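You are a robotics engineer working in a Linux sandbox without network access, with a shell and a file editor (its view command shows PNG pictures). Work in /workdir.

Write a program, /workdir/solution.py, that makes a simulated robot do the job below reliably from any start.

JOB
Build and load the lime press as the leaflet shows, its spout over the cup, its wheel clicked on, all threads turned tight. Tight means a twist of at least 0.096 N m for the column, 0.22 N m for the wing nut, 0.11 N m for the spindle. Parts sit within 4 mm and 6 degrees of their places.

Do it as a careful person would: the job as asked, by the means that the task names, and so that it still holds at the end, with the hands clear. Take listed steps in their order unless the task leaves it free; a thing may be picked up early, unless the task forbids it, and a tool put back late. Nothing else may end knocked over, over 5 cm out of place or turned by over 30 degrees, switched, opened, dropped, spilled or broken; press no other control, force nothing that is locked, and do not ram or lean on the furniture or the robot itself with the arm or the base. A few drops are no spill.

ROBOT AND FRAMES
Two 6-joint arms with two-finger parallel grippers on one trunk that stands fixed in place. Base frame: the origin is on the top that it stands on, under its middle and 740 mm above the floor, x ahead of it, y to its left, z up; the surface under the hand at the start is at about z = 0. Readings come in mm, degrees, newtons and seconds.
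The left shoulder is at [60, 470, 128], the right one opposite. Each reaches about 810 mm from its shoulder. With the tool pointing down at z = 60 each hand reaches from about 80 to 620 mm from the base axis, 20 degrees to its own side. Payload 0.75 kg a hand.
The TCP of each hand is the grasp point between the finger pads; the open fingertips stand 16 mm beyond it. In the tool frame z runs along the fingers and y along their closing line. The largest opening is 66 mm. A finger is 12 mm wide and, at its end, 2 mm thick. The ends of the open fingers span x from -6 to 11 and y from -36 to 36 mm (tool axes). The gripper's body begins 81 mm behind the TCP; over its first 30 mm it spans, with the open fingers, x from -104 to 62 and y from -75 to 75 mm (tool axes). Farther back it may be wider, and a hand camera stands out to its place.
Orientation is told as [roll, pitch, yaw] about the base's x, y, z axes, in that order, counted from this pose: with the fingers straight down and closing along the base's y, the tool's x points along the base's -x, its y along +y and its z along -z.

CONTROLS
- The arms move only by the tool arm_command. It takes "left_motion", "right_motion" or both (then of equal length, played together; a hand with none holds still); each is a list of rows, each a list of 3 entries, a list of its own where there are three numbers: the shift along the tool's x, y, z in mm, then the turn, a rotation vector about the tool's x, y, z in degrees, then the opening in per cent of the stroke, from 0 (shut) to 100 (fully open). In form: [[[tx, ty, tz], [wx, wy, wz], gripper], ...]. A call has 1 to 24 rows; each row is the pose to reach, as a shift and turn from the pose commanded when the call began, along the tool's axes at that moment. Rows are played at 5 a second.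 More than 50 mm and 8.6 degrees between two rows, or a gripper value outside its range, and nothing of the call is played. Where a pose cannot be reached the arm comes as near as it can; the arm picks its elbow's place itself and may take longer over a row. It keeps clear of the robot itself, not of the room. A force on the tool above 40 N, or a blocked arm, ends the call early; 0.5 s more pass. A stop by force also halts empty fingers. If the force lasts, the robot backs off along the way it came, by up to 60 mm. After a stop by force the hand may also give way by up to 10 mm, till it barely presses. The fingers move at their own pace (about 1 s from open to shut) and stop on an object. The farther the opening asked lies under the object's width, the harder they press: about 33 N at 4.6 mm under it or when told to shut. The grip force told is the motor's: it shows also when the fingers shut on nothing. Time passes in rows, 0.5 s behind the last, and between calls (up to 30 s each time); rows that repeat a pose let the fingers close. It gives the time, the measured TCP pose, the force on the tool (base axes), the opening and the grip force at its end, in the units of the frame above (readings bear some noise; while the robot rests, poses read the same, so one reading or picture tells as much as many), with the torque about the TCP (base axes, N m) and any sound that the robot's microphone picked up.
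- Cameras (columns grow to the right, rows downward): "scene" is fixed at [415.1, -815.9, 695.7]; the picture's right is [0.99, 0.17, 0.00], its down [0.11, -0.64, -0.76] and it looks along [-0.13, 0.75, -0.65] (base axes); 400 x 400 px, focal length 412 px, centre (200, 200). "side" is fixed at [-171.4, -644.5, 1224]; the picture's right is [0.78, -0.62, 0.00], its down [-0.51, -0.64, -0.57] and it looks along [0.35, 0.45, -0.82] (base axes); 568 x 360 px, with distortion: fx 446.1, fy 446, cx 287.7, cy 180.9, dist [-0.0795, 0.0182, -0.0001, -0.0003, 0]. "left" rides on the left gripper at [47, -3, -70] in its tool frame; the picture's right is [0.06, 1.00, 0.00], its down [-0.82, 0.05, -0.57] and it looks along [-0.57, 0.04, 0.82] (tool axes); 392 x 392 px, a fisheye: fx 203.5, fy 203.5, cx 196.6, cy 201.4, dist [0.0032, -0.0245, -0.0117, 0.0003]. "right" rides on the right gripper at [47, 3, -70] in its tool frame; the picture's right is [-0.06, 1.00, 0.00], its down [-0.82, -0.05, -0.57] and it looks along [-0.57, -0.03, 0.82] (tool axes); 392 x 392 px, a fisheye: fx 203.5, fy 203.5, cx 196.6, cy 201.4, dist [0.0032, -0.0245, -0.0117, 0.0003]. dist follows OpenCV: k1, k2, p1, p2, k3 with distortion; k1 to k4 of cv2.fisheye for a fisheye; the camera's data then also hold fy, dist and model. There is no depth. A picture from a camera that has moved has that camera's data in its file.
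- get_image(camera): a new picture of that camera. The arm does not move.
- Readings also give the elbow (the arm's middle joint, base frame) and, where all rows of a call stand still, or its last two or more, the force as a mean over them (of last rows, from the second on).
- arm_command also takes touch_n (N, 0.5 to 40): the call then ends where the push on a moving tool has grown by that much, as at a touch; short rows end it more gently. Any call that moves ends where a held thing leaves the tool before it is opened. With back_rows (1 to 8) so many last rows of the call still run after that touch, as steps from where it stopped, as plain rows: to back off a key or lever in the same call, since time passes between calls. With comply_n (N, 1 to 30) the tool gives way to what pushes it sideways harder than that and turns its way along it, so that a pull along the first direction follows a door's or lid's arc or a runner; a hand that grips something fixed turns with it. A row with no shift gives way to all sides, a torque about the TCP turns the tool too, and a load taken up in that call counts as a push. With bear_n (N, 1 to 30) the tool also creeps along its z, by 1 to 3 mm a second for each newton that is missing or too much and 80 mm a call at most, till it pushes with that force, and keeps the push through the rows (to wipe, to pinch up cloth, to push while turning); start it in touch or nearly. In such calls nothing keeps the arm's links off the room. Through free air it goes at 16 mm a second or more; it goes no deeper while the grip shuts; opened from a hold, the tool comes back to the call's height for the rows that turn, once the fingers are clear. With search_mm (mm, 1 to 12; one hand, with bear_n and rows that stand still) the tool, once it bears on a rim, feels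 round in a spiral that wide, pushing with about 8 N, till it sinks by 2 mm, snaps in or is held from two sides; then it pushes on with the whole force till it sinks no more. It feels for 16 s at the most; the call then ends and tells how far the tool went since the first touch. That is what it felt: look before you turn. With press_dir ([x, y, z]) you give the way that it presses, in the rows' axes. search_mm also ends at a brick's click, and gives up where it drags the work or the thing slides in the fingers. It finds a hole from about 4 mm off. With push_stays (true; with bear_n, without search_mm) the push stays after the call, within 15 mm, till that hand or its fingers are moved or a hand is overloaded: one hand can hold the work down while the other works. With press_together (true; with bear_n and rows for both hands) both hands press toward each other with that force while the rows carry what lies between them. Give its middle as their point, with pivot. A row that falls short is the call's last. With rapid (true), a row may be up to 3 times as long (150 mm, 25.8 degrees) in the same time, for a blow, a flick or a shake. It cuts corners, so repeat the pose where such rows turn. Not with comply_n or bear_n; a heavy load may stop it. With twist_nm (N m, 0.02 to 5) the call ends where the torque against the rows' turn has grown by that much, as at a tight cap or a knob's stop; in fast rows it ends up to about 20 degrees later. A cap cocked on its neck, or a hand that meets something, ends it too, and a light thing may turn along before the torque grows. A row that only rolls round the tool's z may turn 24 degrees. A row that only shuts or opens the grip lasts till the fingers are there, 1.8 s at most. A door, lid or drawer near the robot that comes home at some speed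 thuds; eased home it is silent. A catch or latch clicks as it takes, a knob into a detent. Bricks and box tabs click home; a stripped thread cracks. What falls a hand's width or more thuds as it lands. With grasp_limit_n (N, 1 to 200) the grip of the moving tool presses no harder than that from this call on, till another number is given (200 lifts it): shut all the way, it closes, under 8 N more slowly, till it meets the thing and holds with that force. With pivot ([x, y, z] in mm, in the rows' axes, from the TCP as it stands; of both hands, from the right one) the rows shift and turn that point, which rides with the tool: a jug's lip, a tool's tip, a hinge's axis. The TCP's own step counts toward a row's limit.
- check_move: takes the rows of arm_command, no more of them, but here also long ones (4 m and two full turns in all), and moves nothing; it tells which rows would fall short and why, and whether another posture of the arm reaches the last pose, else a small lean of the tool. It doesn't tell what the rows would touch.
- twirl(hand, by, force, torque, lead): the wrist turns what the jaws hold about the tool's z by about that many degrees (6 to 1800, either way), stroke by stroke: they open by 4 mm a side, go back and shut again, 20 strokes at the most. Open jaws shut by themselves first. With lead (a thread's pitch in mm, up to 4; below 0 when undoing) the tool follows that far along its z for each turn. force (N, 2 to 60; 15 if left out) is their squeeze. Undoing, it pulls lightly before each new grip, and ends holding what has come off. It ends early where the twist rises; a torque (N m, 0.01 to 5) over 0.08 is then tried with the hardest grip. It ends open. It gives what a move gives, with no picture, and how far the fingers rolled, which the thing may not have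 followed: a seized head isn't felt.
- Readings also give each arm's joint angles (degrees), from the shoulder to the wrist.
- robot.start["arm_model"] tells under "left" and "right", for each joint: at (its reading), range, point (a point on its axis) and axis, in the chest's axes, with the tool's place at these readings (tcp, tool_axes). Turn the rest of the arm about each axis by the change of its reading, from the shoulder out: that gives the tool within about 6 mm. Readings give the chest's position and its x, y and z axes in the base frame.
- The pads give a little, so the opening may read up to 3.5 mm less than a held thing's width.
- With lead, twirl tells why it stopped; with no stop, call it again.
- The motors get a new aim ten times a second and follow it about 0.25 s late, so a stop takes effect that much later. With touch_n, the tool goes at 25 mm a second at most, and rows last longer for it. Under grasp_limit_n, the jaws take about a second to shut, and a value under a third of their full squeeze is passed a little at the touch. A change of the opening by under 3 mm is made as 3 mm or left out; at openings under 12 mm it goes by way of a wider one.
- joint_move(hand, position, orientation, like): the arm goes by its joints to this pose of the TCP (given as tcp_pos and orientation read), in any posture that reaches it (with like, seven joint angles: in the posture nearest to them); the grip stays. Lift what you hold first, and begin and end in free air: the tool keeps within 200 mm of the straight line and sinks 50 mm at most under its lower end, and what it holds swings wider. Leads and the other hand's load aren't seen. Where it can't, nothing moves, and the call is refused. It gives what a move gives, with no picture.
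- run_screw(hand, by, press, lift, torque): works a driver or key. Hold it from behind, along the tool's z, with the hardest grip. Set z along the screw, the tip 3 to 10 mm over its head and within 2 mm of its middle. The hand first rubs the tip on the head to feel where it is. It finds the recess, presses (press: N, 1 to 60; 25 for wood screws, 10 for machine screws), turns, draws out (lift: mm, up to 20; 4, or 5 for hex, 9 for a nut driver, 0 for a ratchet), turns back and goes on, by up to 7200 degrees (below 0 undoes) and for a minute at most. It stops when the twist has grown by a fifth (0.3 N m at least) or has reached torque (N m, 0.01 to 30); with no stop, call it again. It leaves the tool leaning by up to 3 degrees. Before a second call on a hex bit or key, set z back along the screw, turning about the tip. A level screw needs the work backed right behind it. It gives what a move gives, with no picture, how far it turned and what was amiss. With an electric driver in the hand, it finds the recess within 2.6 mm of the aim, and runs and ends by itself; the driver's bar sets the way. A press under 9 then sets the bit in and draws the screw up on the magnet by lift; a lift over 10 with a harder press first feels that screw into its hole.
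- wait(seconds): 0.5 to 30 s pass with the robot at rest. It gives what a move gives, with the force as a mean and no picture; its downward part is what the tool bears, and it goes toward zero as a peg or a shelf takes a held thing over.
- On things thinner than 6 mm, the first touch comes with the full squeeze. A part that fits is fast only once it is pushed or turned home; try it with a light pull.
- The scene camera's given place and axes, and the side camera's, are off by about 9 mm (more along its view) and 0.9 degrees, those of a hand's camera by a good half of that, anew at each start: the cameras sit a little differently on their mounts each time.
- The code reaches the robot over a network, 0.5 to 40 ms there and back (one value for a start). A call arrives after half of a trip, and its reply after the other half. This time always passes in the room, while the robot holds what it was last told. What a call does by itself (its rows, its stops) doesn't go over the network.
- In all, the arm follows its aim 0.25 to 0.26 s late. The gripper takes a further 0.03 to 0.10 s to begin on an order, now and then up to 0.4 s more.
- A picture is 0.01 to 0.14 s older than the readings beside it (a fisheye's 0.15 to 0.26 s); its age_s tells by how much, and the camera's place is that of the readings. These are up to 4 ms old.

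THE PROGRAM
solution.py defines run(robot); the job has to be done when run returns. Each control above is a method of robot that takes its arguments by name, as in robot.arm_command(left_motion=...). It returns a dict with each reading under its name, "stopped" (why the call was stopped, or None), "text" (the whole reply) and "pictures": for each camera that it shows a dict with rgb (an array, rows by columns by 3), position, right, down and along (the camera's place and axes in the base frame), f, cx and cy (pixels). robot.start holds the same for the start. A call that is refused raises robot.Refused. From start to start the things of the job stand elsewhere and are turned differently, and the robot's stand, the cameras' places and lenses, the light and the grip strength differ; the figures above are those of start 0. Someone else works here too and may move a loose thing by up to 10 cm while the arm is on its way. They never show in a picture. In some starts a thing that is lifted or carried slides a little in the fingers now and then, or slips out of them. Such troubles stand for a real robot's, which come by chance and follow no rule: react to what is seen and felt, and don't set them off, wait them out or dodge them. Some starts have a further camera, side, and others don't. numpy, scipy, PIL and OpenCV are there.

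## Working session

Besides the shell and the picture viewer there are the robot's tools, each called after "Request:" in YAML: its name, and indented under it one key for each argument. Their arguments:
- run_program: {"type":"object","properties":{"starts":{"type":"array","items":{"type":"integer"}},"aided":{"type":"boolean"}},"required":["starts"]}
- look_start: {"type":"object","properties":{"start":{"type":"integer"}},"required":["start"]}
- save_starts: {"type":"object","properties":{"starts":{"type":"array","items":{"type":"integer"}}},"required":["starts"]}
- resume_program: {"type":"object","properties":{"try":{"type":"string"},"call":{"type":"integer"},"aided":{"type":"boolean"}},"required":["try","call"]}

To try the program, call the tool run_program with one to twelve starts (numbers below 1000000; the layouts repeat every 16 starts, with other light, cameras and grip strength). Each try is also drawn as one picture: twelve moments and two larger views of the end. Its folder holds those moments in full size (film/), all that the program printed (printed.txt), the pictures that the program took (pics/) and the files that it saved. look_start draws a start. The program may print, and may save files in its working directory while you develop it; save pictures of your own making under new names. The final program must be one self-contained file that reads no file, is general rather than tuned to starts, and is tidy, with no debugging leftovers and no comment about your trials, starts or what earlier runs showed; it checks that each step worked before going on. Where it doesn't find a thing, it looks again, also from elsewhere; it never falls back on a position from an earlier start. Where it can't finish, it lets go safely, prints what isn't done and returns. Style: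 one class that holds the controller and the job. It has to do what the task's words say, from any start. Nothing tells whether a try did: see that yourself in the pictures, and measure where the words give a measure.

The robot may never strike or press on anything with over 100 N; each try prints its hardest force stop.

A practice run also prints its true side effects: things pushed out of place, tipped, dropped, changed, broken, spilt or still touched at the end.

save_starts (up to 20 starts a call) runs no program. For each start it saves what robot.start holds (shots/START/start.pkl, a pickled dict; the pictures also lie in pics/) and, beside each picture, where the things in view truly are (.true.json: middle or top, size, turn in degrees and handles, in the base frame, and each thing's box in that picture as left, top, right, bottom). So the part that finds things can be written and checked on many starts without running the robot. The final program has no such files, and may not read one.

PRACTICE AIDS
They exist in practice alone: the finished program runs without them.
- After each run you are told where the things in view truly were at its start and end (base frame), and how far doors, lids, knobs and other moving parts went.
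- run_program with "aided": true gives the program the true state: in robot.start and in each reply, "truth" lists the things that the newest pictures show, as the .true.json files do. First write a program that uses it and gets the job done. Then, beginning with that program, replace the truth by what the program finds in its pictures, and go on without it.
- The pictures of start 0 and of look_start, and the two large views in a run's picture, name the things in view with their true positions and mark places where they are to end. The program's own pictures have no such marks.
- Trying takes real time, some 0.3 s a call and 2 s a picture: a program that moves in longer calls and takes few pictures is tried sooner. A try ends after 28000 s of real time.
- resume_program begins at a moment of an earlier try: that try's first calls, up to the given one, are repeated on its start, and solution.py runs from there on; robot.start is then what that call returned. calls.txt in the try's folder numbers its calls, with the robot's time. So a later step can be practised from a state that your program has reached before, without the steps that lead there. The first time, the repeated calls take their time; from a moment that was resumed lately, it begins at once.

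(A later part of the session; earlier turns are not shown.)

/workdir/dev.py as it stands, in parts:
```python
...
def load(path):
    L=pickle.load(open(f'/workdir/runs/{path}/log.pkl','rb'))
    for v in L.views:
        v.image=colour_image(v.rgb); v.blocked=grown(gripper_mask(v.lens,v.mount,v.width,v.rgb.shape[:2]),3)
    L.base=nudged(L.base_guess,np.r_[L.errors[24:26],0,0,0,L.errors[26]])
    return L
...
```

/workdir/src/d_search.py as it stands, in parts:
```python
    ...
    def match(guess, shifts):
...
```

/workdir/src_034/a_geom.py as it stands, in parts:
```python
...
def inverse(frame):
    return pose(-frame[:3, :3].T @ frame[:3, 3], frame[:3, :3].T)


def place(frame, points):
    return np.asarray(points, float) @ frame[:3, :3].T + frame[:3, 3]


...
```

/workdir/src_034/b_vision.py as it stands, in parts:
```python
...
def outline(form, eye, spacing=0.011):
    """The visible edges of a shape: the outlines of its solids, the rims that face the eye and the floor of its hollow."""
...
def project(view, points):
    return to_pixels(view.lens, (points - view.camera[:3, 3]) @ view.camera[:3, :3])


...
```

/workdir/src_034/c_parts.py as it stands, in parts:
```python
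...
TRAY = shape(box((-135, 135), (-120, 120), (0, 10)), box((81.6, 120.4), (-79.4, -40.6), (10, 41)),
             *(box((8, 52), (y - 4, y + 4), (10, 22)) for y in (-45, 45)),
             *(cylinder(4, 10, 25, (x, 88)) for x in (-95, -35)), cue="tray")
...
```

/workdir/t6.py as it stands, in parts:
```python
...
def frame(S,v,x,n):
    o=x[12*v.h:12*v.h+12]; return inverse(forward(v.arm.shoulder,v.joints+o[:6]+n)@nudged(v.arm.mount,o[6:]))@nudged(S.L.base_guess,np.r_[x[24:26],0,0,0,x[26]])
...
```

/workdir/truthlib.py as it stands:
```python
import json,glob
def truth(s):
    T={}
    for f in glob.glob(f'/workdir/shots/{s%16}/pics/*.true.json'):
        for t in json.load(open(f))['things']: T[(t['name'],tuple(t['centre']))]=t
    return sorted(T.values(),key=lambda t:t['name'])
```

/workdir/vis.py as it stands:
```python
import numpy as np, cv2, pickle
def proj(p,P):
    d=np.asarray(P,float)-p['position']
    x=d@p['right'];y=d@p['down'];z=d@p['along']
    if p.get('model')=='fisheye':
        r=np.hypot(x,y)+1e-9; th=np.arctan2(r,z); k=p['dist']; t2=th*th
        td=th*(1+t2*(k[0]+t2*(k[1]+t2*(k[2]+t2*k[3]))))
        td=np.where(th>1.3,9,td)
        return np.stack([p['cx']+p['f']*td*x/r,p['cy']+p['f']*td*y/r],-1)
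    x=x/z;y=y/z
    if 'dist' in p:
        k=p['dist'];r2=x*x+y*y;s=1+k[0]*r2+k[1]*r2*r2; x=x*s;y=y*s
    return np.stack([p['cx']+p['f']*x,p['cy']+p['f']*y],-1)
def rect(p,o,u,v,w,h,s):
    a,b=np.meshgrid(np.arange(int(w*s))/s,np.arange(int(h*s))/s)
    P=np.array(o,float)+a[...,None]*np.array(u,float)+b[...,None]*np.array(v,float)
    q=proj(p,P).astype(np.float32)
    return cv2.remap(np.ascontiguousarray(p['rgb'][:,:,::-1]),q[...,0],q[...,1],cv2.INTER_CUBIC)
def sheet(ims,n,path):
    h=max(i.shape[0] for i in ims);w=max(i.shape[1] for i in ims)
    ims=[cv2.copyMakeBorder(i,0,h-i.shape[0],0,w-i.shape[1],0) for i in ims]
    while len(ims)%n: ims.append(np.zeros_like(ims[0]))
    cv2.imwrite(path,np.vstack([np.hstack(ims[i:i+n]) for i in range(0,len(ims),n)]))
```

```bash
cd /workdir && cat src/x_dbg.py src/z_run.py show.py t52.py dev.py; ls runs | tail -30
```

```text
import pickle,time,traceback,base64,zlib,sys
np.set_printoptions(precision=1,suppress=True,linewidth=200)
T0=time.time(); LOG=[]; TRUTH={}; STATES={}; RESUME=[]
class Spy:
    def __init__(s,robot):
        s.r=robot; s.start=robot.start; s.n=0; s.note(robot.start); s.last=robot.start
    def note(s,r):
        if r.get('truth'):
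            T=r['truth']; T=T['things'] if isinstance(T,dict) else T
            for n in {t['name'] for t in T}:
                new=[t for t in T if t['name']==n]
                if len(new)>=len(TRUTH.get(n,[])): TRUTH[n]=new
                else: TRUTH[n]=new+sorted(TRUTH[n],key=lambda o:-min(norm(np.subtract(o['centre'],t['centre'])) for t in new))[:len(TRUTH[n])-len(new)]
    def __getattr__(s,k):
        f=getattr(s.r,k)
        if k=='Refused': return f
        def g(**a):
            r=f(**a); s.n+=1; s.note(r); s.last=r
            if r.get('stopped') or 'out of reach' in r.get('text','') or any(w in r.get('text','').lower() for w in('sound','click','snap','thud','crack','heard')): print('  [%d %.0fs]'%(s.n,r.get('time',0)),' / '.join(l.replace('; the commanded pose is now the measured one','') for l in r['text'].split('\n') if l and not l.startswith(('left_','right_','chest','time')) and 'joints allow' not in l)[:200])
            return r
        return g
_look=LimePress.look
def look(c,arm,tag=None):
    v=_look(c,arm); v.tag=tag or sys._getframe(1).f_code.co_name; v.n=c.robot.n; v.t=c.reply['time']; v.truth=c.robot.last.get('truth'); v.hold=None if arm.hold is None else arm.hold.copy(); v.load=arm.load and arm.load.kind
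    v.errors=c.errors.copy(); v.parts=[(p.kind,None if p.frame is None else p.frame.copy()) for p in c.parts]; LOG.append(v)
    if len(LOG)>24: LOG[-24]=slim(LOG[-24])
    return v
LimePress.look=look
def slim(v):
    d=dict(vars(v)); d['arm']=Data(**{k:x for k,x in vars(v.arm).items() if k not in('load',)})
    for k in ('image','blocked','cues'): d.pop(k,0)
    return Data(**d)
def mark(c,name=''):
    d={k:x for k,x in vars(c).items() if k not in('robot','reply')}
    STATES[c.robot.n]=zlib.compress(pickle.dumps(d)); pickle.dump(STATES,open('states.pkl','wb')); print('== mark',c.robot.n,'t=%.0f wall=%.0f'%(c.reply['time'],time.time()-T0),name)
def save(c):
    pickle.dump(Data(views=[slim(v) for v in LOG],errors=c.errors,doubt=c.doubt,base_guess=c.base_guess,parts=[(p.kind,p.frame) for p in c.parts]),open('log.pkl','wb'))
    pickle.dump(STATES,open('states.pkl','wb'))
def say(c): print(' / '.join(l for l in c.reply['text'].split('\n') if l and not l.startswith(('left_','right_','chest','time'))))
def tr(name): return [(t['centre'],t['yaw'],t['tilt']) for n in TRUTH if name in n for t in TRUTH[n]]
def rel(name):
    if 'red press base' not in TRUTH: return []
    b=TRUTH['red press base'][0]; R=turn(Z*(b['yaw']+90)).T
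    return [((R@(np.array(t['centre'])-[*b['centre'][:2],0])).round(1).tolist(),t['yaw'],t['tilt']) for n in TRUTH if name in n for t in TRUTH[n]]
def P(c,kind,i=0): return [p for p in c.parts if p.kind==kind][i]
def near_truth(c,part):
    m=place(inverse(c.base())@part.frame,part.shape.middle)
    return min(rel(part.kind),key=lambda x:norm(x[0]-m),default='')
def run(robot):
    if RESUME and robot.start.get('time',1)>0:
        if 'right_tcp_pos' not in robot.start: robot.start=robot.wait(seconds=0.5)
        STATE=min(RESUME,key=lambda r:abs(r[0]-robot.start['time']))[1:]
        c=LimePress.__new__(LimePress); c.robot=Spy(robot); c.robot.n=STATE[0]; c.reply=robot.start; vars(c).update(pickle.loads(zlib.decompress(base64.b64decode(STATE[1]))))
        for p in c.parts: p.shape=SHAPES.get(p.kind,p.shape); [setattr(p,k,getattr(p,k,x)) for k,x in dict(fallen=False,failures=[],attempt=0,hints=None,site=None,source=None).items()]
        c.drift=getattr(c,'drift',np.eye(4))
        for k,b in c.boards.items(): b.shape=TRAY if k=='tray' else BOARD
        if 'right_tcp_pos' not in c.reply: c.reply=robot.wait(seconds=0.5)
    else: c=LimePress(Spy(robot))
    try: experiment(c)
    except Exception: traceback.print_exc(file=sys.stdout)
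    finally: save(c)


def run(robot):
    LimePress(robot).build()
from dev import *
def overlay(L,v,kinds=None,half=100,k=2,centre=None,frames=()):
    base=nudged(L.base_guess,np.r_[v.errors[24:26],0,0,0,v.errors[26]]); eye=v.camera[:3,3]
    tool=v.camera@inverse(v.mount); A=[];B=[]
    for kind,f in list(v.parts)+list(frames):
        if f is not None and kind!=v.load and (kinds is None or kind in kinds): A.append(project(v,place(f,outline(SHAPES[kind],place(inverse(f),eye),0.02)[:,0])))
    if v.load: f=tool@v.hold; B.append(project(v,place(f,outline(SHAPES[v.load],place(inverse(f),eye),0.02)[:,0])))
    C=project(v,place(base,base_edges(place(inverse(base),eye))[::2,0]))
    pts=[np.vstack(A or [[[-99,-99]]]),np.vstack(B or [[[-99,-99]]]),C]
    return draw(v.rgb,pts,np.array(centre or (196,170)),half,k)
if __name__=='__main__':
    L=load(sys.argv[1]); a=[x for x in sys.argv[2:] if '=' not in x]; o=dict(x.split('=') for x in sys.argv[2:] if '=' in x)
    if not a: print(' | '.join('%d %s %s %s n%d'%(i,v.arm.name[0],v.tag,v.load or '',v.n) for i,v in enumerate(L.views) if v.tag not in('survey','view_base'))); sys.exit()
    half=int(o.get('half',100)); k=int(o.get('k',2))
    ims=[overlay(L,L.views[int(i)],o['kinds'].split(',') if 'kinds' in o else None,half,k,eval(o.get('c','None'))) for i in a]
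    n=int(o.get('cols',3)); ims+=[0*ims[0]]*(-len(ims)%n if len(ims)>n else 0)
    cv2.imwrite('v/s.png',np.vstack([np.hstack(ims[i:i+n]) for i in range(0,len(ims),n)]))
from off import *
import zlib,re
def state(run,n):
    S=pickle.load(open(f'runs/{run}/states.pkl','rb')); c=LimePress.__new__(LimePress); vars(c).update(pickle.loads(zlib.decompress(S[n])))
    for p in c.parts: p.shape=SHAPES[p.kind]
    for k,b in c.boards.items(): b.shape=TRAY if k=='tray' else BOARD
    c.reply={'left_grip_width':66,'right_grip_width':66}
    return c
def cases(s):
    run=f'032_start{s}'; T=open(f'runs/{run}/printed.txt').read()
    for m in re.finditer(r'TOPPLED (\w+) \[\((\[.*?\]), (.*?), (.*?)\)\]\n== mark (\d+)(?:.|\n)*?== mark (\d+)',T):
        yield run,m[1],np.array(eval(m[2])),float(m[4]),int(m[5]),int(m[6])
def outlined_places(form, views, points, tilts):
    """Poses at which the shape's outline meets most edges, in the squares round points on the floor, as (contrast, frame)."""
    steps, found = np.arange(-27, 28, 3.0), []
    shifts = np.array(list(itertools.product(steps, steps, [0])))
    fields = {id(view): edge_field(view.image) * (view.blocked == 0)[..., None] for view in views}
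    for point in points:
        showing = best_views(form, pose(point), views, 3)
        for tilt in tilts if showing else ():
            guesses = [pose(point, turn(Z * yaw)) @ resting(form, tilt) for yaw in range(0, 360 if tilt % 180 else 1, 20)]
            scores = np.zeros((len(guesses), len(shifts)))
            for view, (guess, score) in itertools.product(showing, zip(guesses, scores)):
                edges = place(guess, outline(form, place(inverse(guess), view.camera[:3, 3]), spacing=0.022))
                score += edges_met(view, fields[id(view)], edges, shifts) / (len(edges) + 10) / max(2, len(showing))
            guess, shift = np.unravel_index(scores.argmax(), scores.shape)
            found.append((scores.max(), moved(guesses[guess], shifts[shift])))
    return sorted(found, key=lambda entry: -entry[0])
if __name__=='__main__':
  for s in map(int,sys.argv[1:]):
    L=None
    for run,kind,pt,tilt,a,b in cases(s):
        if kind=='cup': continue
        L=L or load(run); c=state(run,a); part=[p for p in c.parts if p.kind==kind][0]
        V=[v for v in L.views if a<v.n<b]; sv=[v for v in V if v.tag=='survey']
        for name,views in (('near',V[:2]),('s0',sv[:8]),('s1',sv[8:16])):
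            if not views: continue
            known=c.placed([part])+[(c.base(),BASE.solids[1:]+LEAFLET.solids)]
            masked=[]
            for view in views:
                cover=np.zeros_like(view.blocked)
                for frame,solids in known: paint(cover,view.lens,inverse(view.camera)@frame,solids)
                masked.append(Data(**{**vars(view),"blocked":view.blocked|grown(cover,2)}))
            t=time.time(); pts=[np.array([x,y,0.]) for x in range(0,600,55) for y in range(-550,551,55)]
            pts=[p+Z*c.floor_under(p) for p in pts]
            tilts=(0,) if tilt%180==0 else part.shape.lies
            if tilts!=(0,): pts=[p for p in pts if norm(p[:2]-pt[:2])<150]
            F=[f for f in outlined_places(part.shape,masked,pts,tilts) if c.is_free(place(f[1],part.shape.middle),part)]
            d=[norm((place(f,part.shape.middle)-pt)[:2]) for _,f in F]; r=next((i for i,x in enumerate(d) if x<15),None)
            print(s,kind,pt,tilt,name,'rank',r,'score %.2f'%F[r][0] if r is not None else '','top',[round(f[0],2) for f in F[:4]],'%.0fs'%(time.time()-t),flush=True)
import pickle,glob,sys,time
for f in sorted(glob.glob('/workdir/src/[a-l]_*.py')): exec(compile(open(f).read(),f,'exec'))
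from vis import sheet
np.set_printoptions(precision=2,suppress=True,linewidth=200)
SH={'left':np.array([60.,470,128]),'right':np.array([60.,-470,128])}
def rd(d,h):
    r,p,y=d[h+'_orientation']; return pose(d[h+'_tcp_pos'],turn(Z*y)@turn(Y*p)@turn(X*r)@DOWN)
def lens_of(p): return Data(f=p['f'],centre=np.array([p['cx'],p['cy']]),dist=p['dist'])
def cam_of(p):
    u,_,v=np.linalg.svd(np.array([p['right'],p['down'],p['along']]).T); return pose(p['position'],u@v)
def hand_of(p,d): return min(HANDS,key=lambda h:norm(p['position']-np.array(d[h+'_tcp_pos'])))
def draw(rgb,pts,c=None,half=60,k=4,gamma=.8):
    c=np.round(np.median(pts[0],0) if c is None else c).astype(int); c=np.clip(c,half,392-half)
    a=(255*(rgb[c[1]-half:c[1]+half,c[0]-half:c[0]+half,::-1]/255.)**gamma).astype(np.uint8); a=cv2.resize(a,None,fx=k,fy=k,interpolation=cv2.INTER_CUBIC)
    for P,col in zip(pts,[(0,255,0),(255,0,255),(255,255,0),(0,0,255)]):
        for u in (P-c+half+.5)*k:
            if np.all(np.isfinite(u)) and np.abs(u).max()<1e4: cv2.circle(a,(int(u[0]*8-4),int(u[1]*8-4)),7,col,-1,cv2.LINE_AA,3)
    return a
from truthlib import truth
def load(path):
    L=pickle.load(open(f'/workdir/runs/{path}/log.pkl','rb'))
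    for v in L.views:
        v.image=colour_image(v.rgb); v.blocked=grown(gripper_mask(v.lens,v.mount,v.width,v.rgb.shape[:2]),3)
    L.base=nudged(L.base_guess,np.r_[L.errors[24:26],0,0,0,L.errors[26]])
    return L
def up(v,g=.8): return np.ascontiguousarray((255*(v.rgb[::-1,::-1,::-1]/255.)**g).astype(np.uint8))
032_start15
032_start2
032_start4
032_start5
032_start6
032_start7
033_start16
033_start17
033_start18
033_start20
033_start21
033_start23
033_start24
033_start25
033_start27
033_start28
033_start30
033_start31
034_start32
034_start33
034_start34
034_start35
034_start36
034_start37
034_start38
034_start39
034_start42
034_start45
034_start46
034_start47
```

```bash
cd /workdir && grep -n "mark" runs/034_start33/printed.txt | tail -3; awk '/== mark .* spindle/{f=1} f' runs/034_start33/printed.txt | cut -c1-170 | head -90; grep -n "TRUE spindle\|TRUE crossbar\|TRUE col" runs/034_start33/printed.txt
```

```text
239:== mark 1159 t=1552 wall=2371 dropped nut
271:== mark 1380 t=1849 wall=2868 nut
294:== mark 1527 t=2056 wall=3185 spindle
== mark 1527 t=2056 wall=3185 spindle
  measure wheel [ 337.9 -370.5   21.5] [-0.0, 0.0, 1.0] support 0.92 colour 0.84
  plan wheel right lean 20 w 56 cost 10
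  last look 0.91 0.91 [ 0.3  0.1  0.1 -0.   0.6  0.1] [0.1 0.2 0.1 0.2 0.1 0. ]
  grasp [-0.   0.3 -0.7 -0.1  0.2  0.1] w 55.1 f 25.7 [-0.2, 0.7, 3.6]
  [1545 2079s] heard: thud / stopped in row 8 (right hand): the held thing left the tool
the wheel has slipped out of the fingers.
  measure wheel [ 321.3 -377.4   10.2] [0.0, 0.0, 1.0] support 0.13 colour 0.00
  measure wheel [ 346.6 -324.4   20.9] [0.0, 0.01, 1.0] support 0.92 colour 0.74
  measure wheel [ 346.4 -325.3   21.7] [-0.0, 0.0, 1.0] support 0.88 colour 0.84
  measure wheel [ 346.4 -325.2   21.8] [-0.0, 0.0, 1.0] support 0.91 colour 0.85
  plan wheel right lean 20 w 56 cost 11
  last look 0.90 0.91 [ 0.2  0.1  0.   0.   0.4 -0.2] [ 0.1  0.2  0.2  0.1  0.1 -0. ]
  grasp [ 0.4  0.7 -0.6  0.1 -0.1  0.2] w 54.8 f 25.9 [-2.9, -0.8, 0.2]
  [1584 2126s] heard: thud / stopped in row 11 (right hand): the held thing left the tool
the wheel has slipped out of the fingers.
  measure wheel [ 396.3 -139.8   27.3] [-0.02, -0.52, 0.85] support 0.64 colour 0.88
  measure wheel [ 396.1 -140.2   27.1] [-0.02, -0.58, 0.81] support 0.71 colour 0.88
  plan wheel right lean 20 w 56 cost 20
  last look 0.65 0.60 [ 0.1 -0.2 -0.1  1.8 -0.5 -1. ] [ 0.1 -0.2 -0.4  0.3 -0.  -0.1]
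  grasp [ 0.2 -1.  -0.2  0.1  0.3 -0.2] w 55.1 f 25.8 [-1.7, -4.0, 3.0]
  hold 0.95 139 [-0.1 -0.3  0.8  1.1  1.4 -0.4]
  poke [0. 0. 0.] at [ 1.1  1.  16.8] reached 4.8 [2.1, 1.8, 7.9]
  poke [-1.9 -3.   4.8] at [ 1.3 -0.  17.2] reached 0.1 [3.5, 3.7, 10.1]
  poke [-0.8 -2.3  4.8] at [-0.3  0.  16.1] reached -0.1 [0.3, 1.6, 9.6]
  poke [-1.9 -1.7  4.8] at [ 0.1  0.9 13.1] reached -0.2 [2.0, 2.1, 9.7]
  poke [-3.  -2.3  4.8] at [ 0.4  0.8 13.2] reached -0.3 [-1.8, -0.3, 11.4]
  poke [-3.  -3.6  4.8] at [-0.2 -0.5 14.1] reached -0.3 [-0.3, -0.1, 9.3]
  poke [-1.9 -4.3  4.8] at [-0.1  0.  14.4] reached -0.2 [1.1, 0.4, 11.0]
  poke [-0.8 -3.6  4.8] at [ 2.   0.6 11.9] reached -0.2 [2.7, 2.7, 11.6]
  poke [-0.6 -0.7  4.8] at [ 0.3  0.5 14.1] reached -0.1 [2.0, 2.8, 8.4]
  poke [-1.9 -0.4  4.8] at [ 0.3  0.4 14.2] reached -0.4 [0.8, 2.9, 9.6]
  poke [-3.2 -0.7  4.8] at [ 1.   1.3 16.8] reached -0.2 [1.0, 1.7, 9.9]
  poke [-4.2 -1.7  4.8] at [-0.2 -1.1 12.6] reached -0.4 [-0.1, 0.5, 9.8]
  poke [-4.5 -3.   4.8] at [-0.3  0.4 15.5] reached -0.1 [0.3, 2.2, 9.2]
  poke [-4.2 -4.3  4.8] at [ 1.3 -0.1 15.3] reached 0.4 [1.1, 1.3, 9.9]
  poke [-3.2 -5.2  4.8] at [ 1.8 -0.5 13. ] reached 0.4 [3.3, 2.6, 10.5]
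  poke [-1.9 -5.6  4.8] at [-0.5  0.7 15.6] reached 0.3 [1.6, 2.8, 10.7]
  poke [-0.6 -5.2  4.8] at [-0.5 -0.6 16.3] reached 0.2 [1.5, 0.1, 9.9]
  poke [ 0.4 -4.3  4.8] at [-0.8  0.7 12.2] reached 0.4 [0.7, -0.1, 11.6]
  poke [ 0.7 -3.   4.8] at [-0.6  0.2 12.3] reached 0.3 [2.0, 1.2, 10.1]
  poke [ 0.4 -1.7  4.8] at [-1.1 -0.7 12.3] reached 0.3 [1.3, 2.1, 8.8]
the wheel does not go into its place.
  hold 0.96 137 [-0.2  0.2  0.7 -0.   1.3  0.1]
  poke [0. 0. 0.] at [ 0.7 -0.4 16.4] reached 4.5 [2.7, 3.0, 8.0]
  poke [-1.9 -3.   4.5] at [ 0.5  0.1 15.1] reached -0.2 [-0.3, 2.3, 10.3]
  poke [-0.7 -2.4  4.5] at [ 0.2  0.  14.2] reached -0.3 [0.7, -0.7, 7.6]
  poke [-1.9 -1.7  4.5] at [-1.   1.5 12.3] reached -0.1 [0.1, 1.6, 8.9]
  poke [-3.  -2.4  4.5] at [-0.1 -0.  15.4] reached -0.3 [0.1, -1.3, 12.5]
  poke [-3.  -3.7  4.5] at [ 1.4  0.6 14.3] reached -0.6 [0.5, -0.2, 9.6]
  poke [-1.9 -4.3  4.5] at [ 0.9  0.3 12.4] reached -0.3 [1.3, 1.3, 9.3]
  poke [-0.7 -3.7  4.5] at [ 0.3  0.7 14.3] reached -0.4 [0.5, 1.0, 9.4]
  poke [-0.6 -0.8  4.5] at [ 0.   0.5 13.5] reached -0.2 [0.6, 1.9, 9.1]
  poke [-1.9 -0.4  4.5] at [ 0.2  0.2 15.2] reached -0.3 [0.8, 1.9, 10.5]
  poke [-3.2 -0.8  4.5] at [-0.5 -0.4 14.4] reached -0.4 [0.7, 0.4, 9.9]
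  poke [-4.1 -1.7  4.5] at [ 0.   1.1 15.1] reached -0.3 [-0.6, 0.8, 9.4]
  poke [-4.5 -3.   4.5] at [-0.1 -0.5 15.3] reached -0.7 [1.8, 0.6, 8.7]
  poke [-4.1 -4.3  4.5] at [-0.9 -1.1 13.6] reached -0.4 [1.4, 3.7, 8.5]
  poke [-3.2 -5.3  4.5] at [ 0.5 -0.2 13.9] reached -0.4 [1.4, 2.1, 8.4]
  poke [-1.9 -5.6  4.5] at [-0.3 -0.6 14.5] reached -0.7 [0.0, 1.3, 9.6]
  poke [-0.6 -5.3  4.5] at [ 0.1  0.1 15. ] reached -0.5 [2.2, 0.7, 10.4]
  poke [ 0.4 -4.3  4.5] at [-0.   0.7 14.8] reached -0.6 [0.9, -0.1, 8.7]
  poke [ 0.7 -3.   4.5] at [-0.4 -0.2 15.3] reached -0.5 [0.5, 2.2, 9.0]
  poke [ 0.4 -1.7  4.5] at [ 0.2  1.1 14.2] reached -0.4 [-1.2, 0.5, 10.0]
the wheel does not go into its place.
  put [-0.9 -0.3 -0.3 -0.3  0.1 -0.2] [1.2, 1.2, -0.5] 55.1
  measure wheel [ 396.1 -139.8   27. ] [0.07, -0.62, 0.78] support 0.67 colour 0.81
  measure wheel [ 396.4 -139.7   27.1] [0.08, -0.6, 0.8] support 0.67 colour 0.82
  plan wheel right lean 20 w 56 cost 19
  last look 0.71 0.89 [ 0.2 -0.6 -0.2  0.8 -0.4 -1.3] [ 0.2 -0.7 -0.2  0.1 -0.2 -0.8]
  grasp [ 0.6  0.   0.3  0.5 -0.4 -0.5] w 55.1 f 25.4 [-0.8, -1.8, 0.0]
  hold 0.88 137 [-0.8  0.2  0.6 -0.5  0.8  0.1]
  poke [0. 0. 0.] at [-1.5 -0.6 16.4] reached 4.5 [0.9, 2.8, 7.2]
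  poke [-1.8 -2.9  4.5] at [ 0.6  0.4 13.9] reached -0.5 [0.2, 1.4, 8.7]
  poke [-0.7 -2.2  4.5] at [ 1.1  0.9 17.2] reached -0.1 [2.6, 2.3, 9.8]
  poke [-1.8 -1.6  4.5] at [-2.5  0.9 14.2] reached -0.3 [0.2, 2.6, 8.6]
  poke [-2.9 -2.2  4.5] at [-1.  -1.  14.4] reached -0.5 [0.2, 0.9, 8.7]
  poke [-2.9 -3.5  4.5] at [ 2.4  0.1 13.6] reached -0.2 [3.0, 2.2, 8.6]
  poke [-1.8 -4.2  4.5] at [-0.6 -0.  14. ] reached -2.5 [1.6, 3.4, 8.8]
  poke [-0.7 -3.5  4.5] at [-2.3  0.2 13.3] reached -2.4 [0.9, 2.5, 9.7]
  poke [-0.5 -0.6  4.5] at [-0.7  1.1 13.2] reached -2.2 [2.2, 0.8, 7.9]
  poke [-1.8 -0.3  4.5] at [-0.6 -1.7 15.9] reached -2.3 [1.3, 2.9, 8.1]
  poke [-3.1 -0.6  4.5] at [ 0.3  0.2 13.5] reached -2.4 [1.2, 1.3, 6.7]
  poke [-4.  -1.6  4.5] at [-0.2  0.7 15.9] reached -2.5 [2.3, 2.6, 7.1]
  poke [-4.4 -2.9  4.5] at [-0.5  0.3 13.4] reached -2.3 [2.5, 2.3, 7.9]
  poke [-4.  -4.2  4.5] at [ 1.6  1.  13.9] reached -2.4 [1.6, 2.9, 8.5]
  poke [-3.1 -5.1  4.5] at [ 0.5 -0.1 15.9] reached -2.6 [2.2, 1.2, 9.1]
  poke [-1.8 -5.5  4.5] at [ 0.3  0.3 15.7] reached -2.7 [0.5, 1.8, 9.6]
  poke [-0.5 -5.1  4.5] at [ 0.4  0.6 12.7] reached -2.5 [1.2, 2.9, 8.6]
  poke [ 0.5 -4.2  4.5] at [ 0.6 -0.1 13.7] reached -2.6 [2.6, 4.2, 8.5]
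116:TRUE column ([22.0, 70.0, 102.0], -78.0, 0)
145:TRUE column ([22.0, -70.0, 102.0], -82.0, 0)
163:TRUE crossbar ([23.0, -1.0, 165.0], -90.0, 0)
293:TRUE spindle ([23.0, 1.0, 191.0], 47.0, 0)
```

```bash
cd /workdir && ls runs/034_start33 && python3 show.py 034_start33 | tr '|' '\n' | tail -32 | tr '\n' '|'; python3 - <<'E'
import sys; sys.path.insert(0,'.')
from dev import *
L=load('034_start33')
for i,v in enumerate(L.views):
    if v.n>1527 and v.truth:
        T=v.truth; T=T['things'] if isinstance(T,dict) else T
        for t in T:
            if 'wheel' in t['name']: print(i,v.tag,v.n,t['centre'],t['yaw'],t['tilt'])
E
```

```text
calls.txt
film
film.png
log.pkl
pics
printed.txt
solution.py
states.pkl
 196 r look_at  n1530 | 197 r look_at  n1533 | 198 r grasp  n1539 | 201 r look_at  n1557 | 202 r look_at  n1560 | 203 r look_at  n1563 | 204 r look_at  n1566 | 205 r look_at  n1569 | 206 r look_at  n1572 | 207 r grasp  n1578 | 210 r look_at  n1596 | 211 r look_at  n1599 | 212 r look_at  n1602 | 213 r look_at  n1605 | 214 r look_at  n1608 | 215 r look_at  n1611 | 216 r grasp  n1614 | 217 r sight_site wheel n1623 | 218 r sight_site wheel n1763 | 221 r look_at  n1907 | 222 r look_at  n1910 | 223 r look_at  n1913 | 224 r look_at  n1916 | 225 r grasp  n1919 | 226 r sight_site wheel n1927 | 227 r sight_site wheel n2067 | 230 r look_at  n2215 | 231 r look_at  n2218 | 232 r look_at  n2221 | 233 r look_at  n2224 | 234 r grasp  n2227 | 235 r sight_site wheel n2235|
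```

```bash
cd /workdir && python3 show.py 034_start33 196 212 213 216 217 222 kinds=wheel half=110 k=2 cols=3; python3 -c "
from dev import *
L=load('034_start33'); print(L.views[212].truth is None, type(L.views[212].truth)); print([ (i) for i,v in enumerate(L.views) if v.truth][:10])"; tail -5 runs/034_start33/printed.txt | cut -c1-200
```

```text
False <class 'list'>
[0, 1, 2, 3, 4, 5, 6, 7, 8, 9]
the wheel does not go into its place.
FAILED the wheel cannot be fitted
  put [-0.1  0.6  1.3  0.1 -0.4 -0.1] [0.1, 0.7, 1.3] 55.1
                                                                                                                                                                                                        
FAILED the wheel cannot be fitted
```

View /workdir/v/s.png

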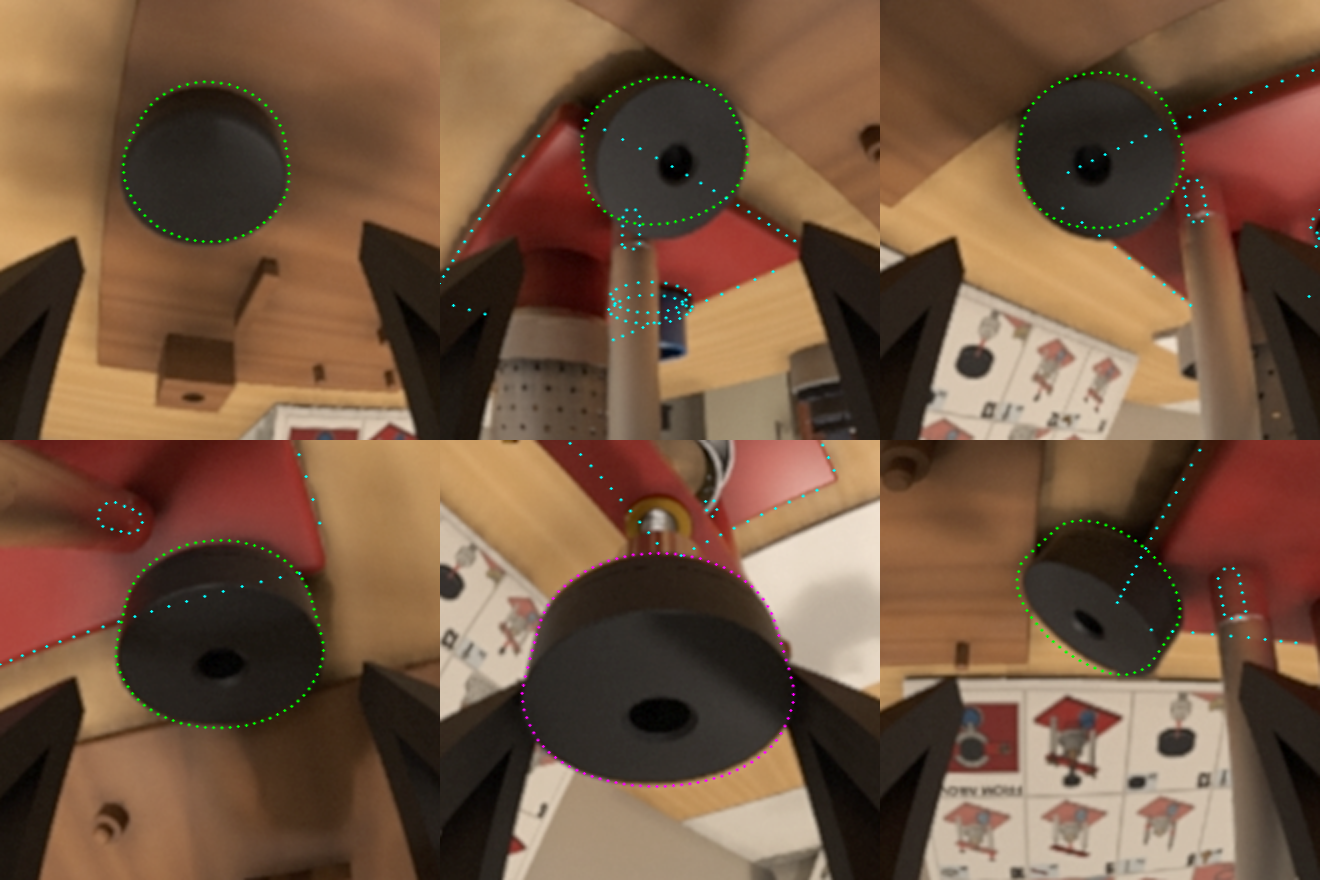

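```bash
cd /workdir; awk '/== mark .* crossbar$/{f=1} f' runs/034_start37/printed.txt | cut -c1-150 | grep -v "stroke" | head -75
```

```text
== mark 926 t=1209 wall=1821 crossbar
  measure washer [ 264.9 -136.4   22.8] [0.07, 0.05, 1.0] support 0.95 colour 0.81
  plan washer left lean 20 w 22 cost 15
  measure washer [ 265.2 -138.3   22.8] [0.1, -0.07, 0.99] support 0.78 colour 0.75
  last look 0.65 0.65 [-0.2  0.7  0.   0.8  0.7 -0.5] [ 0.2 -0.2 -0.7  0.1 -0.1 -0.1]
  grasp [-0.  -1.1 -0.2 -0.3  0.1 -0.1] w 20.5 f 32.3 [-0.4, 1.3, 0.5]
  hold 0.58 70 [ 0.1 -0.  -0.5 -0.1 -0.2  0.1]
  poke [0. 0. 0.] at [-0.3  0.3 20.6] reached -1.5 [-0.6, 1.0, 9.1]
  poke [ 1.2 -1.2 -1.5] at [-0.8  0.1 18.7] reached -0.3 [1.0, 0.0, 9.7]
  poke [ 2.3 -0.6 -1.5] at [-0.5 -0.5 19.6] reached 0.1 [-0.7, -0.2, 9.4]
  poke [ 1.2  0.1 -1.5] at [ 1.3 -1.2 19.6] reached -0.2 [-1.2, 1.2, 6.0]
  poke [ 0.1 -0.6 -1.5] at [ 0.  -0.2 19.6] reached -0.1 [-0.1, 0.0, 9.3]
  poke [ 0.1 -1.9 -1.5] at [ 0.3 -0.4 18.9] reached 0.0 [0.4, 0.9, 9.7]
  poke [ 1.2 -2.5 -1.5] at [-0.3  1.  16.5] reached -0.3 [-1.7, 2.3, 9.3]
  poke [ 2.3 -1.9 -1.5] at [-0.6  0.7 17.9] reached -0.2 [-1.5, 1.1, 9.6]
the washer does not go into its place.
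  hold 0.42 59 [-9.  -0.  12.2 -0.1 17.6  0. ]
  hold 0.68 36 [-2.5 -0.1  3.1 -0.2 15.1  0.2]
  hold 0.49 36 [ 1.   0.   1.5  0.   4.  -0. ]
  poke [0. 0. 0.] at [ 0.   0.4 19.1] reached -6.8 [1.6, -0.4, 0.9]
  inspect washer 0.34 0.69 [-4.5 -2.9] [ 5.3 -7.1  7.1  1.8  0. ]
TRUE washer ([31.0, 86.0, 170.0], -136.0, 0)
== mark 1021 t=1333 wall=2041 washer
  measure washer [ 335.5 -150.4   12.2] [0.0, 0.0, 1.0] support 0.71 colour 0.76
  plan washer right lean 0 w 22 cost 20
  last look 0.72 0.75 [-0.  -0.1 -0.1 -0.1  0.1 -0. ] [ 0.1  0.  -0.5 -0.   0.   0. ]
something is in the way to the washer.
  measure washer [ 334.9 -149.7   13.7] [0.0, 0.0, 1.0] support 0.59 colour 0.70
  plan washer right lean -10 w 22 cost 18
  last look 0.63 0.71 [-0.2 -0.3  0.2 -0.1  0.2  0. ] [-0.1 -0.2 -0.1 -0.   0.   0. ]
something is in the way to the washer.
  measure washer [ 331.9 -148.9    7.3] [-0.0, -0.0, 1.0] support 0.67 colour 0.69
  nudge [-1.  -0.3  0. ] [ 348.1 -147.5   30.5] cost 178
  measure washer [ 301.  -158.4   12.8] [0.0, 0.0, 1.0] support 0.68 colour 0.82
  plan washer right lean -10 w 22 cost 13
  last look 0.71 0.94 [ 0.  -0.1 -0.  -0.1  0.1  0.1] [ 0.3 -0.2 -1.2 -0.   0.   0. ]
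  grasp [ 0.5 -0.2  0.5  0.2 -0.2 -0. ] w 20.8 f 32.0 [-0.6, -2.0, 10.2]
DROP washer 1 1078
the washer has slipped out of the fingers.
== mark 1087 t=1434 wall=2164 dropped washer
  measure washer [ 295.3 -164.6   12.2] [-0.0, -0.0, 1.0] support 0.98 colour 0.79
FOUND washer (array([ 295.3, -164.6,   12.2]), 0) [([294.0, -166.0, 12.0], 149.0, 180), ([387.0, 106.0, 170.0], -136.0, 0)]
  measure washer [ 295.6 -164.6   12.2] [0.0, -0.0, 1.0] support 0.72 colour 0.76
  plan washer right lean 0 w 22 cost 16
  last look 0.63 0.53 [-0.3  0.2  0.4 -0.   0.2  0. ] [-0.4  0.3 -0.4 -0.  -0.  -0. ]
  grasp [ 0.1  0.2 -1.1  0.1  0.   0.2] w 20.3 f 32.2 [-0.4, 0.1, 11.6]
  hold 0.71 65 [ 0.3  0.1  0.2 -0.1 -0.3  0. ]
  poke [0. 0. 0.] at [-1.3 -0.3 25.4] reached -5.4 [5.4, 6.2, 2.0]
  inspect washer 0.75 0.80 [ 0.8 -0.4] [ 0.9  0.4 -0.4  0.   0. ]
TRUE washer ([22.0, -70.0, 170.0], 104.0, 180)
== mark 1126 t=1483 wall=2232 washer
  measure nut [ 447.3 -308.    17.1] [-0.87, -0.49, -0.0] support 0.38 colour 0.36
  measure nut [ 438.  -284.4   19.4] [-1.0, -0.07, 0.06] support 0.70 colour 0.96
  measure nut [ 438.1 -285.    18.7] [-0.99, -0.1, 0.03] support 0.59 colour 0.96
  nudge [0. 1. 0.] [ 438.1 -314.    30.5] cost 6
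  measure nut [ 438.4 -264.9   19.2] [-1.0, 0.08, 0.05] support 0.64 colour 0.98
  stand up at [ 330.3 -280.7   14.3] tilt 34 tool [-0.  -8.3 -5.5]
  plan nut right lean 0 w 9.6 cost 48
  last look 0.64 0.79 [-0.5  0.5  0.4  0.5  0.   2. ] [-0.3 -0.6 -1.   0.1 -0.   0.4]
something is in the way to the nut.
  measure nut [ 435.4 -266.8   19. ] [-1.0, 0.03, 0.01] support 0.67 colour 0.98
  measure nut [ 434.6 -266.2   20.5] [-1.0, -0.01, 0.01] support 0.56 colour 0.95
  stand up at [ 345.8 -305.    14.3] tilt 34 tool [ 0.   8.3 -5.5]
  plan nut right lean -15 w 9.6 cost 49
  last look 0.63 0.82 [ 0.2 -0.2 -0.2 -0.4  0.1 -1.6] [ 0.1  0.1 -0.3 -0.   0.  -0.5]
something is in the way to the nut.
  [1186 1578s] right hand out of reach, approached as far as the arm can: row 1 (row 1: the arm can't take that pose from this posture; short by 0.0 m
  measure nut [ 432.6 -267.7   19.3] [-1.0, 0.04, 0.03] support 0.65 colour 0.98
  measure nut [ 432.  -267.6   20.3] [-1.0, 0.02, 0.03] support 0.51 colour 0.95
  stand up at [ 330.3 -280.7   14.3] tilt 34 tool [ 0.  -8.3 -5.5]
  plan nut right lean 30 w 9.6 cost 56
  last look 0.52 0.59 [ 0.1  0.1 -0.3  0.5  0.2  0.5] [ 0.  -0.6 -0.9  0.2 -0.   0.1]
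something is in the way to the nut.
  [1213 1615s] right hand out of reach, approached as far as the arm can: row 1 (row 1: the arm can't take that pose from this posture; short by 0.0 m
  measure nut [ 427.8 -269.2   19.4] [-1.0, 0.05, 0.06] support 0.67 colour 0.98
```

```bash
cd /workdir && grep -h "inspect washer" runs/03[134]_start*/printed.txt | awk '{print $3,$4,$0}' | sort -n | cut -d' ' -f3- | head -14; grep -n "board" runs/034_start37/printed.txt | head -20;  python3 show.py 034_start37 | tr '|' '\n' | awk '{n=substr($NF,2)+0; if(n>925&&n<1200) printf "%s|",$0}'
```

```text
  inspect washer 0.23 0.40 [6.4 4.1] [ 7.6 -8.3  8.3  2.5  0. ]
  inspect washer 0.34 0.69 [-4.5 -2.9] [ 5.3 -7.1  7.1  1.8  0. ]
  inspect washer 0.48 0.62 [-1.4 -1.4] [ 2.   2.6 -2.6  3.7  0. ]
  inspect washer 0.49 0.58 [-0.6 -0.1] [ 0.6  2.7 -2.7  5.5  0. ]
  inspect washer 0.51 0.55 [-0.3  2.2] [ 2.2  2.4 -2.4  0.1  0. ]
  inspect washer 0.52 0.57 [0.3 1.3] [ 1.3  1.  -1.   0.   0. ]
  inspect washer 0.53 0.63 [-0.4  1.4] [ 1.5  2.9 -2.9  2.6  0. ]
  inspect washer 0.55 0.59 [4.7 6.4] [ 7.9 -1.4  1.4  0.   0. ]
  inspect washer 0.56 0.68 [0.4 0.5] [ 0.6  0.9 -0.9  4.6  0. ]
  inspect washer 0.58 0.65 [-0.3 -0.4] [ 0.5  2.7 -2.7  0.1  0. ]
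  inspect washer 0.59 0.63 [-0.1  0.7] [ 0.7  2.4 -2.4  0.1  0. ]
  inspect washer 0.59 0.81 [ 0.1 -0.4] [ 0.4 -0.1  0.1  1.4  0. ]
  inspect washer 0.60 0.61 [-0.1 -0.3] [ 0.3  0.9 -0.9  0.   0. ]
  inspect washer 0.60 0.68 [-0.3  1.2] [ 1.2  0.7 -0.7  0.   0. ]
4:  board 0.90 [ 4.6 -0.8 -0.2]
23:  board 0.78 [-6.1  0.8  0.2]
 151 r look_at  n926 | 152 r look_at  n929 | 153 r look_at  n932 | 154 l look_at  n936 | 155 l look_at  n939 | 156 l grasp  n942 | 157 l sight_site washer n953 | 158 l sight_site washer n1000 | 159 l sight_site washer n1003 | 160 l sight_site washer n1006 | 161 l two_views  n1018 | 162 l look_at  n1021 | 163 r look_at  n1025 | 164 r look_at  n1028 | 165 r grasp  n1031 | 166 r look_at  n1038 | 167 r look_at  n1041 | 168 r grasp  n1044 | 169 r look_at  n1052 | 170 r look_at  n1055 | 171 r look_at  n1065 | 172 r look_at  n1068 | 173 r grasp  n1071 | 176 r look_at  n1090 | 177 r look_at  n1093 | 178 r look_at  n1096 | 179 r look_at  n1099 | 180 r grasp  n1102 | 181 r sight_site washer n1111 | 182 r two_views  n1123 | 183 r look_at  n1126 | 184 r look_at  n1129 | 185 r look_at  n1132 | 186 r look_at  n1135 | 187 r look_at  n1138 | 188 r look_at  n1148 | 189 r look_at  n1151 | 190 r grasp  n1156 | 193 r look_at  n1170 | 194 r look_at  n1173 | 195 r look_at  n1176 | 196 r look_at  n1179 | 197 r grasp  n1184 | 200 r look_at  n1197 |
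```

```bash
cd /workdir && python3 - <<'E'
import re
s=open('show.py').read()
s=s.replace("    pts=[np.vstack(A or [[[-99,-99]]]),np.vstack(B or [[[-99,-99]]]),C]","    pts=[np.vstack(A or [[[-99,-99]]]),np.vstack(B or [[[-99,-99]]]),C]\n    tf=getattr(v,'tray',None) if hasattr(v,'tray') else getattr(L,'tray',None)\n    if tf is not None: pts.append(project(v,place(tf,outline(TRAY,place(inverse(tf),eye),0.02)[:,0])))")
s=s.replace("    half=int(","    if 'mark' in o:\n        import zlib; sys.modules['__main__'].Data=Data; L.tray=pickle.loads(zlib.decompress(pickle.load(open(f'runs/{sys.argv[1]}/states.pkl','rb'))[int(o['mark'])]))['boards']['tray'].frame\n    half=int(")
open('show.py','w').write(s)
s=open('src/x_dbg.py').read()
s=s.replace("    v.errors=c.errors.copy();","    v.tray=c.boards['tray'].frame.copy() if 'tray' in c.boards else None; v.errors=c.errors.copy();")
open('src/x_dbg.py','w').write(s)
E
python3 show.py 034_start37 157 158 161 162 165 190 kinds=washer,nut half=130 k=2 cols=3 mark=1126
```

```text
(no output)
```

View /workdir/v/s.png

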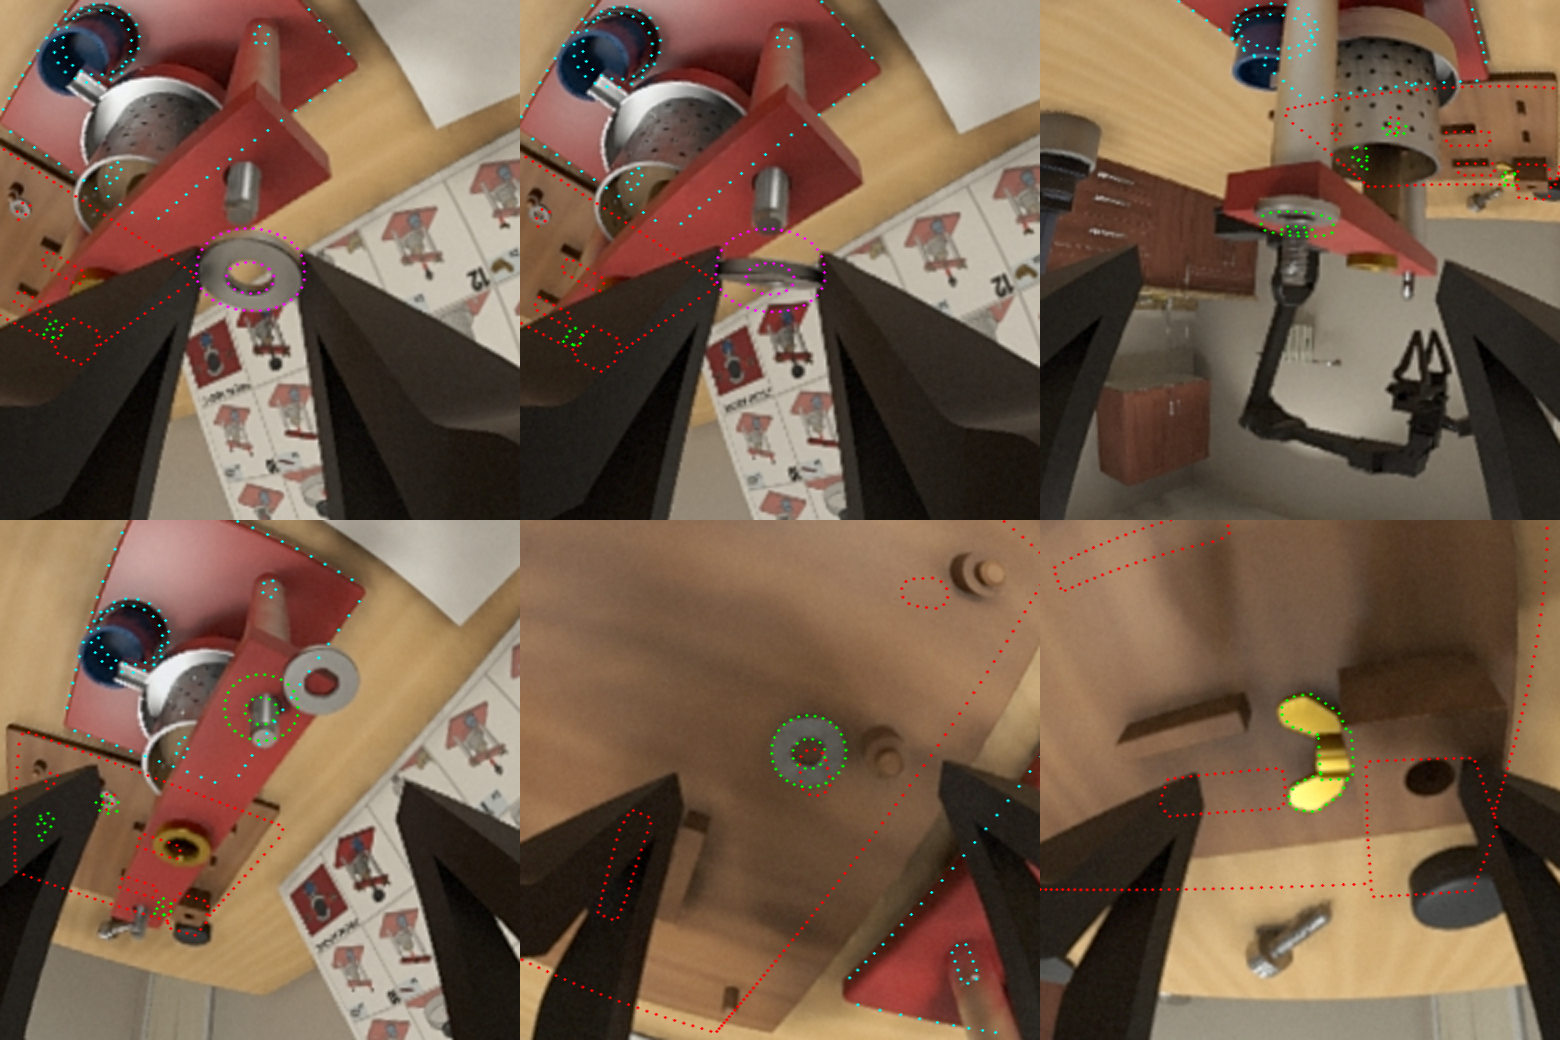

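```bash
cd /workdir; cat > t65.py <<'E'
import pickle,sys,glob,re,numpy as np
from types import SimpleNamespace as Data
for d in sorted(glob.glob('runs/03[34]_start*')):
    L=pickle.load(open(d+'/log.pkl','rb')); last={}; out=[]; pv=None
    for i,v in enumerate(L.views):
        for t in v.truth or []:
            if t['name'] in('wooden tray','red press base') or 'tray' in t['name'] or 'board' in t['name']:
                p=np.r_[t['centre'][:2],t['yaw']]; k=t['name']
                if k in last and (np.hypot(*(p-last[k][0])[:2])>=3 or abs(p[2]-last[k][0][2])>=2): out.append('%s %s n%d-%d %s/%s'%(k.split()[-1],(p-last[k][0]).astype(int).tolist(),last[k][1],v.n,last[k][2],v.load))
                last[k]=(p,v.n,v.tag)
    print(d[5:],'; '.join(out))
E
python3 t65.py
python3 - <<'E'
import glob,re,collections
S=collections.defaultdict(list)
for f in sorted(glob.glob('/workdir/runs/03[34]_start*/printed.txt')):
    kind=None;n=0
    for l in open(f):
        m=re.match(r'  plan (\w+)',l)
        if m or l.startswith('TRUE'):
            if n: S[kind].append(n)
            n=0
            if m: kind=m[1]
        if l.startswith('  poke'): n+=1
for k,v in S.items(): print(k,len(v),sorted(collections.Counter(v).items()))
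E
```

```text
033_start16 
033_start17 
033_start18 
033_start20 
033_start21 
033_start23 
033_start24 
033_start25 
033_start27 
033_start28 
033_start30 
033_start31 
034_start32 
034_start33 
034_start34 
034_start35 base [2, 1, -2] n969-987 sight_site/None
034_start36 
034_start37 
034_start38 
034_start39 
034_start42 
034_start45 
034_start46 
034_start47 
cup 24 [(1, 22), (5, 1), (6, 1)]
pan 28 [(1, 26), (3, 2)]
disc 25 [(1, 18), (3, 1), (4, 2), (5, 1), (6, 2), (29, 1)]
basket 50 [(1, 45), (2, 1), (3, 4)]
plunger 22 [(1, 22)]
column 40 [(1, 27), (2, 6), (3, 3), (5, 1), (6, 1), (7, 1), (8, 1)]
crossbar 18 [(1, 13), (3, 4), (5, 1)]
washer 36 [(1, 23), (2, 1), (3, 3), (4, 2), (5, 4), (6, 2), (9, 1)]
nut 32 [(1, 13), (2, 3), (3, 9), (4, 2), (5, 1), (6, 3), (7, 1)]
spindle 18 [(2, 18)]
wheel 16 [(1, 14), (40, 2)]
```

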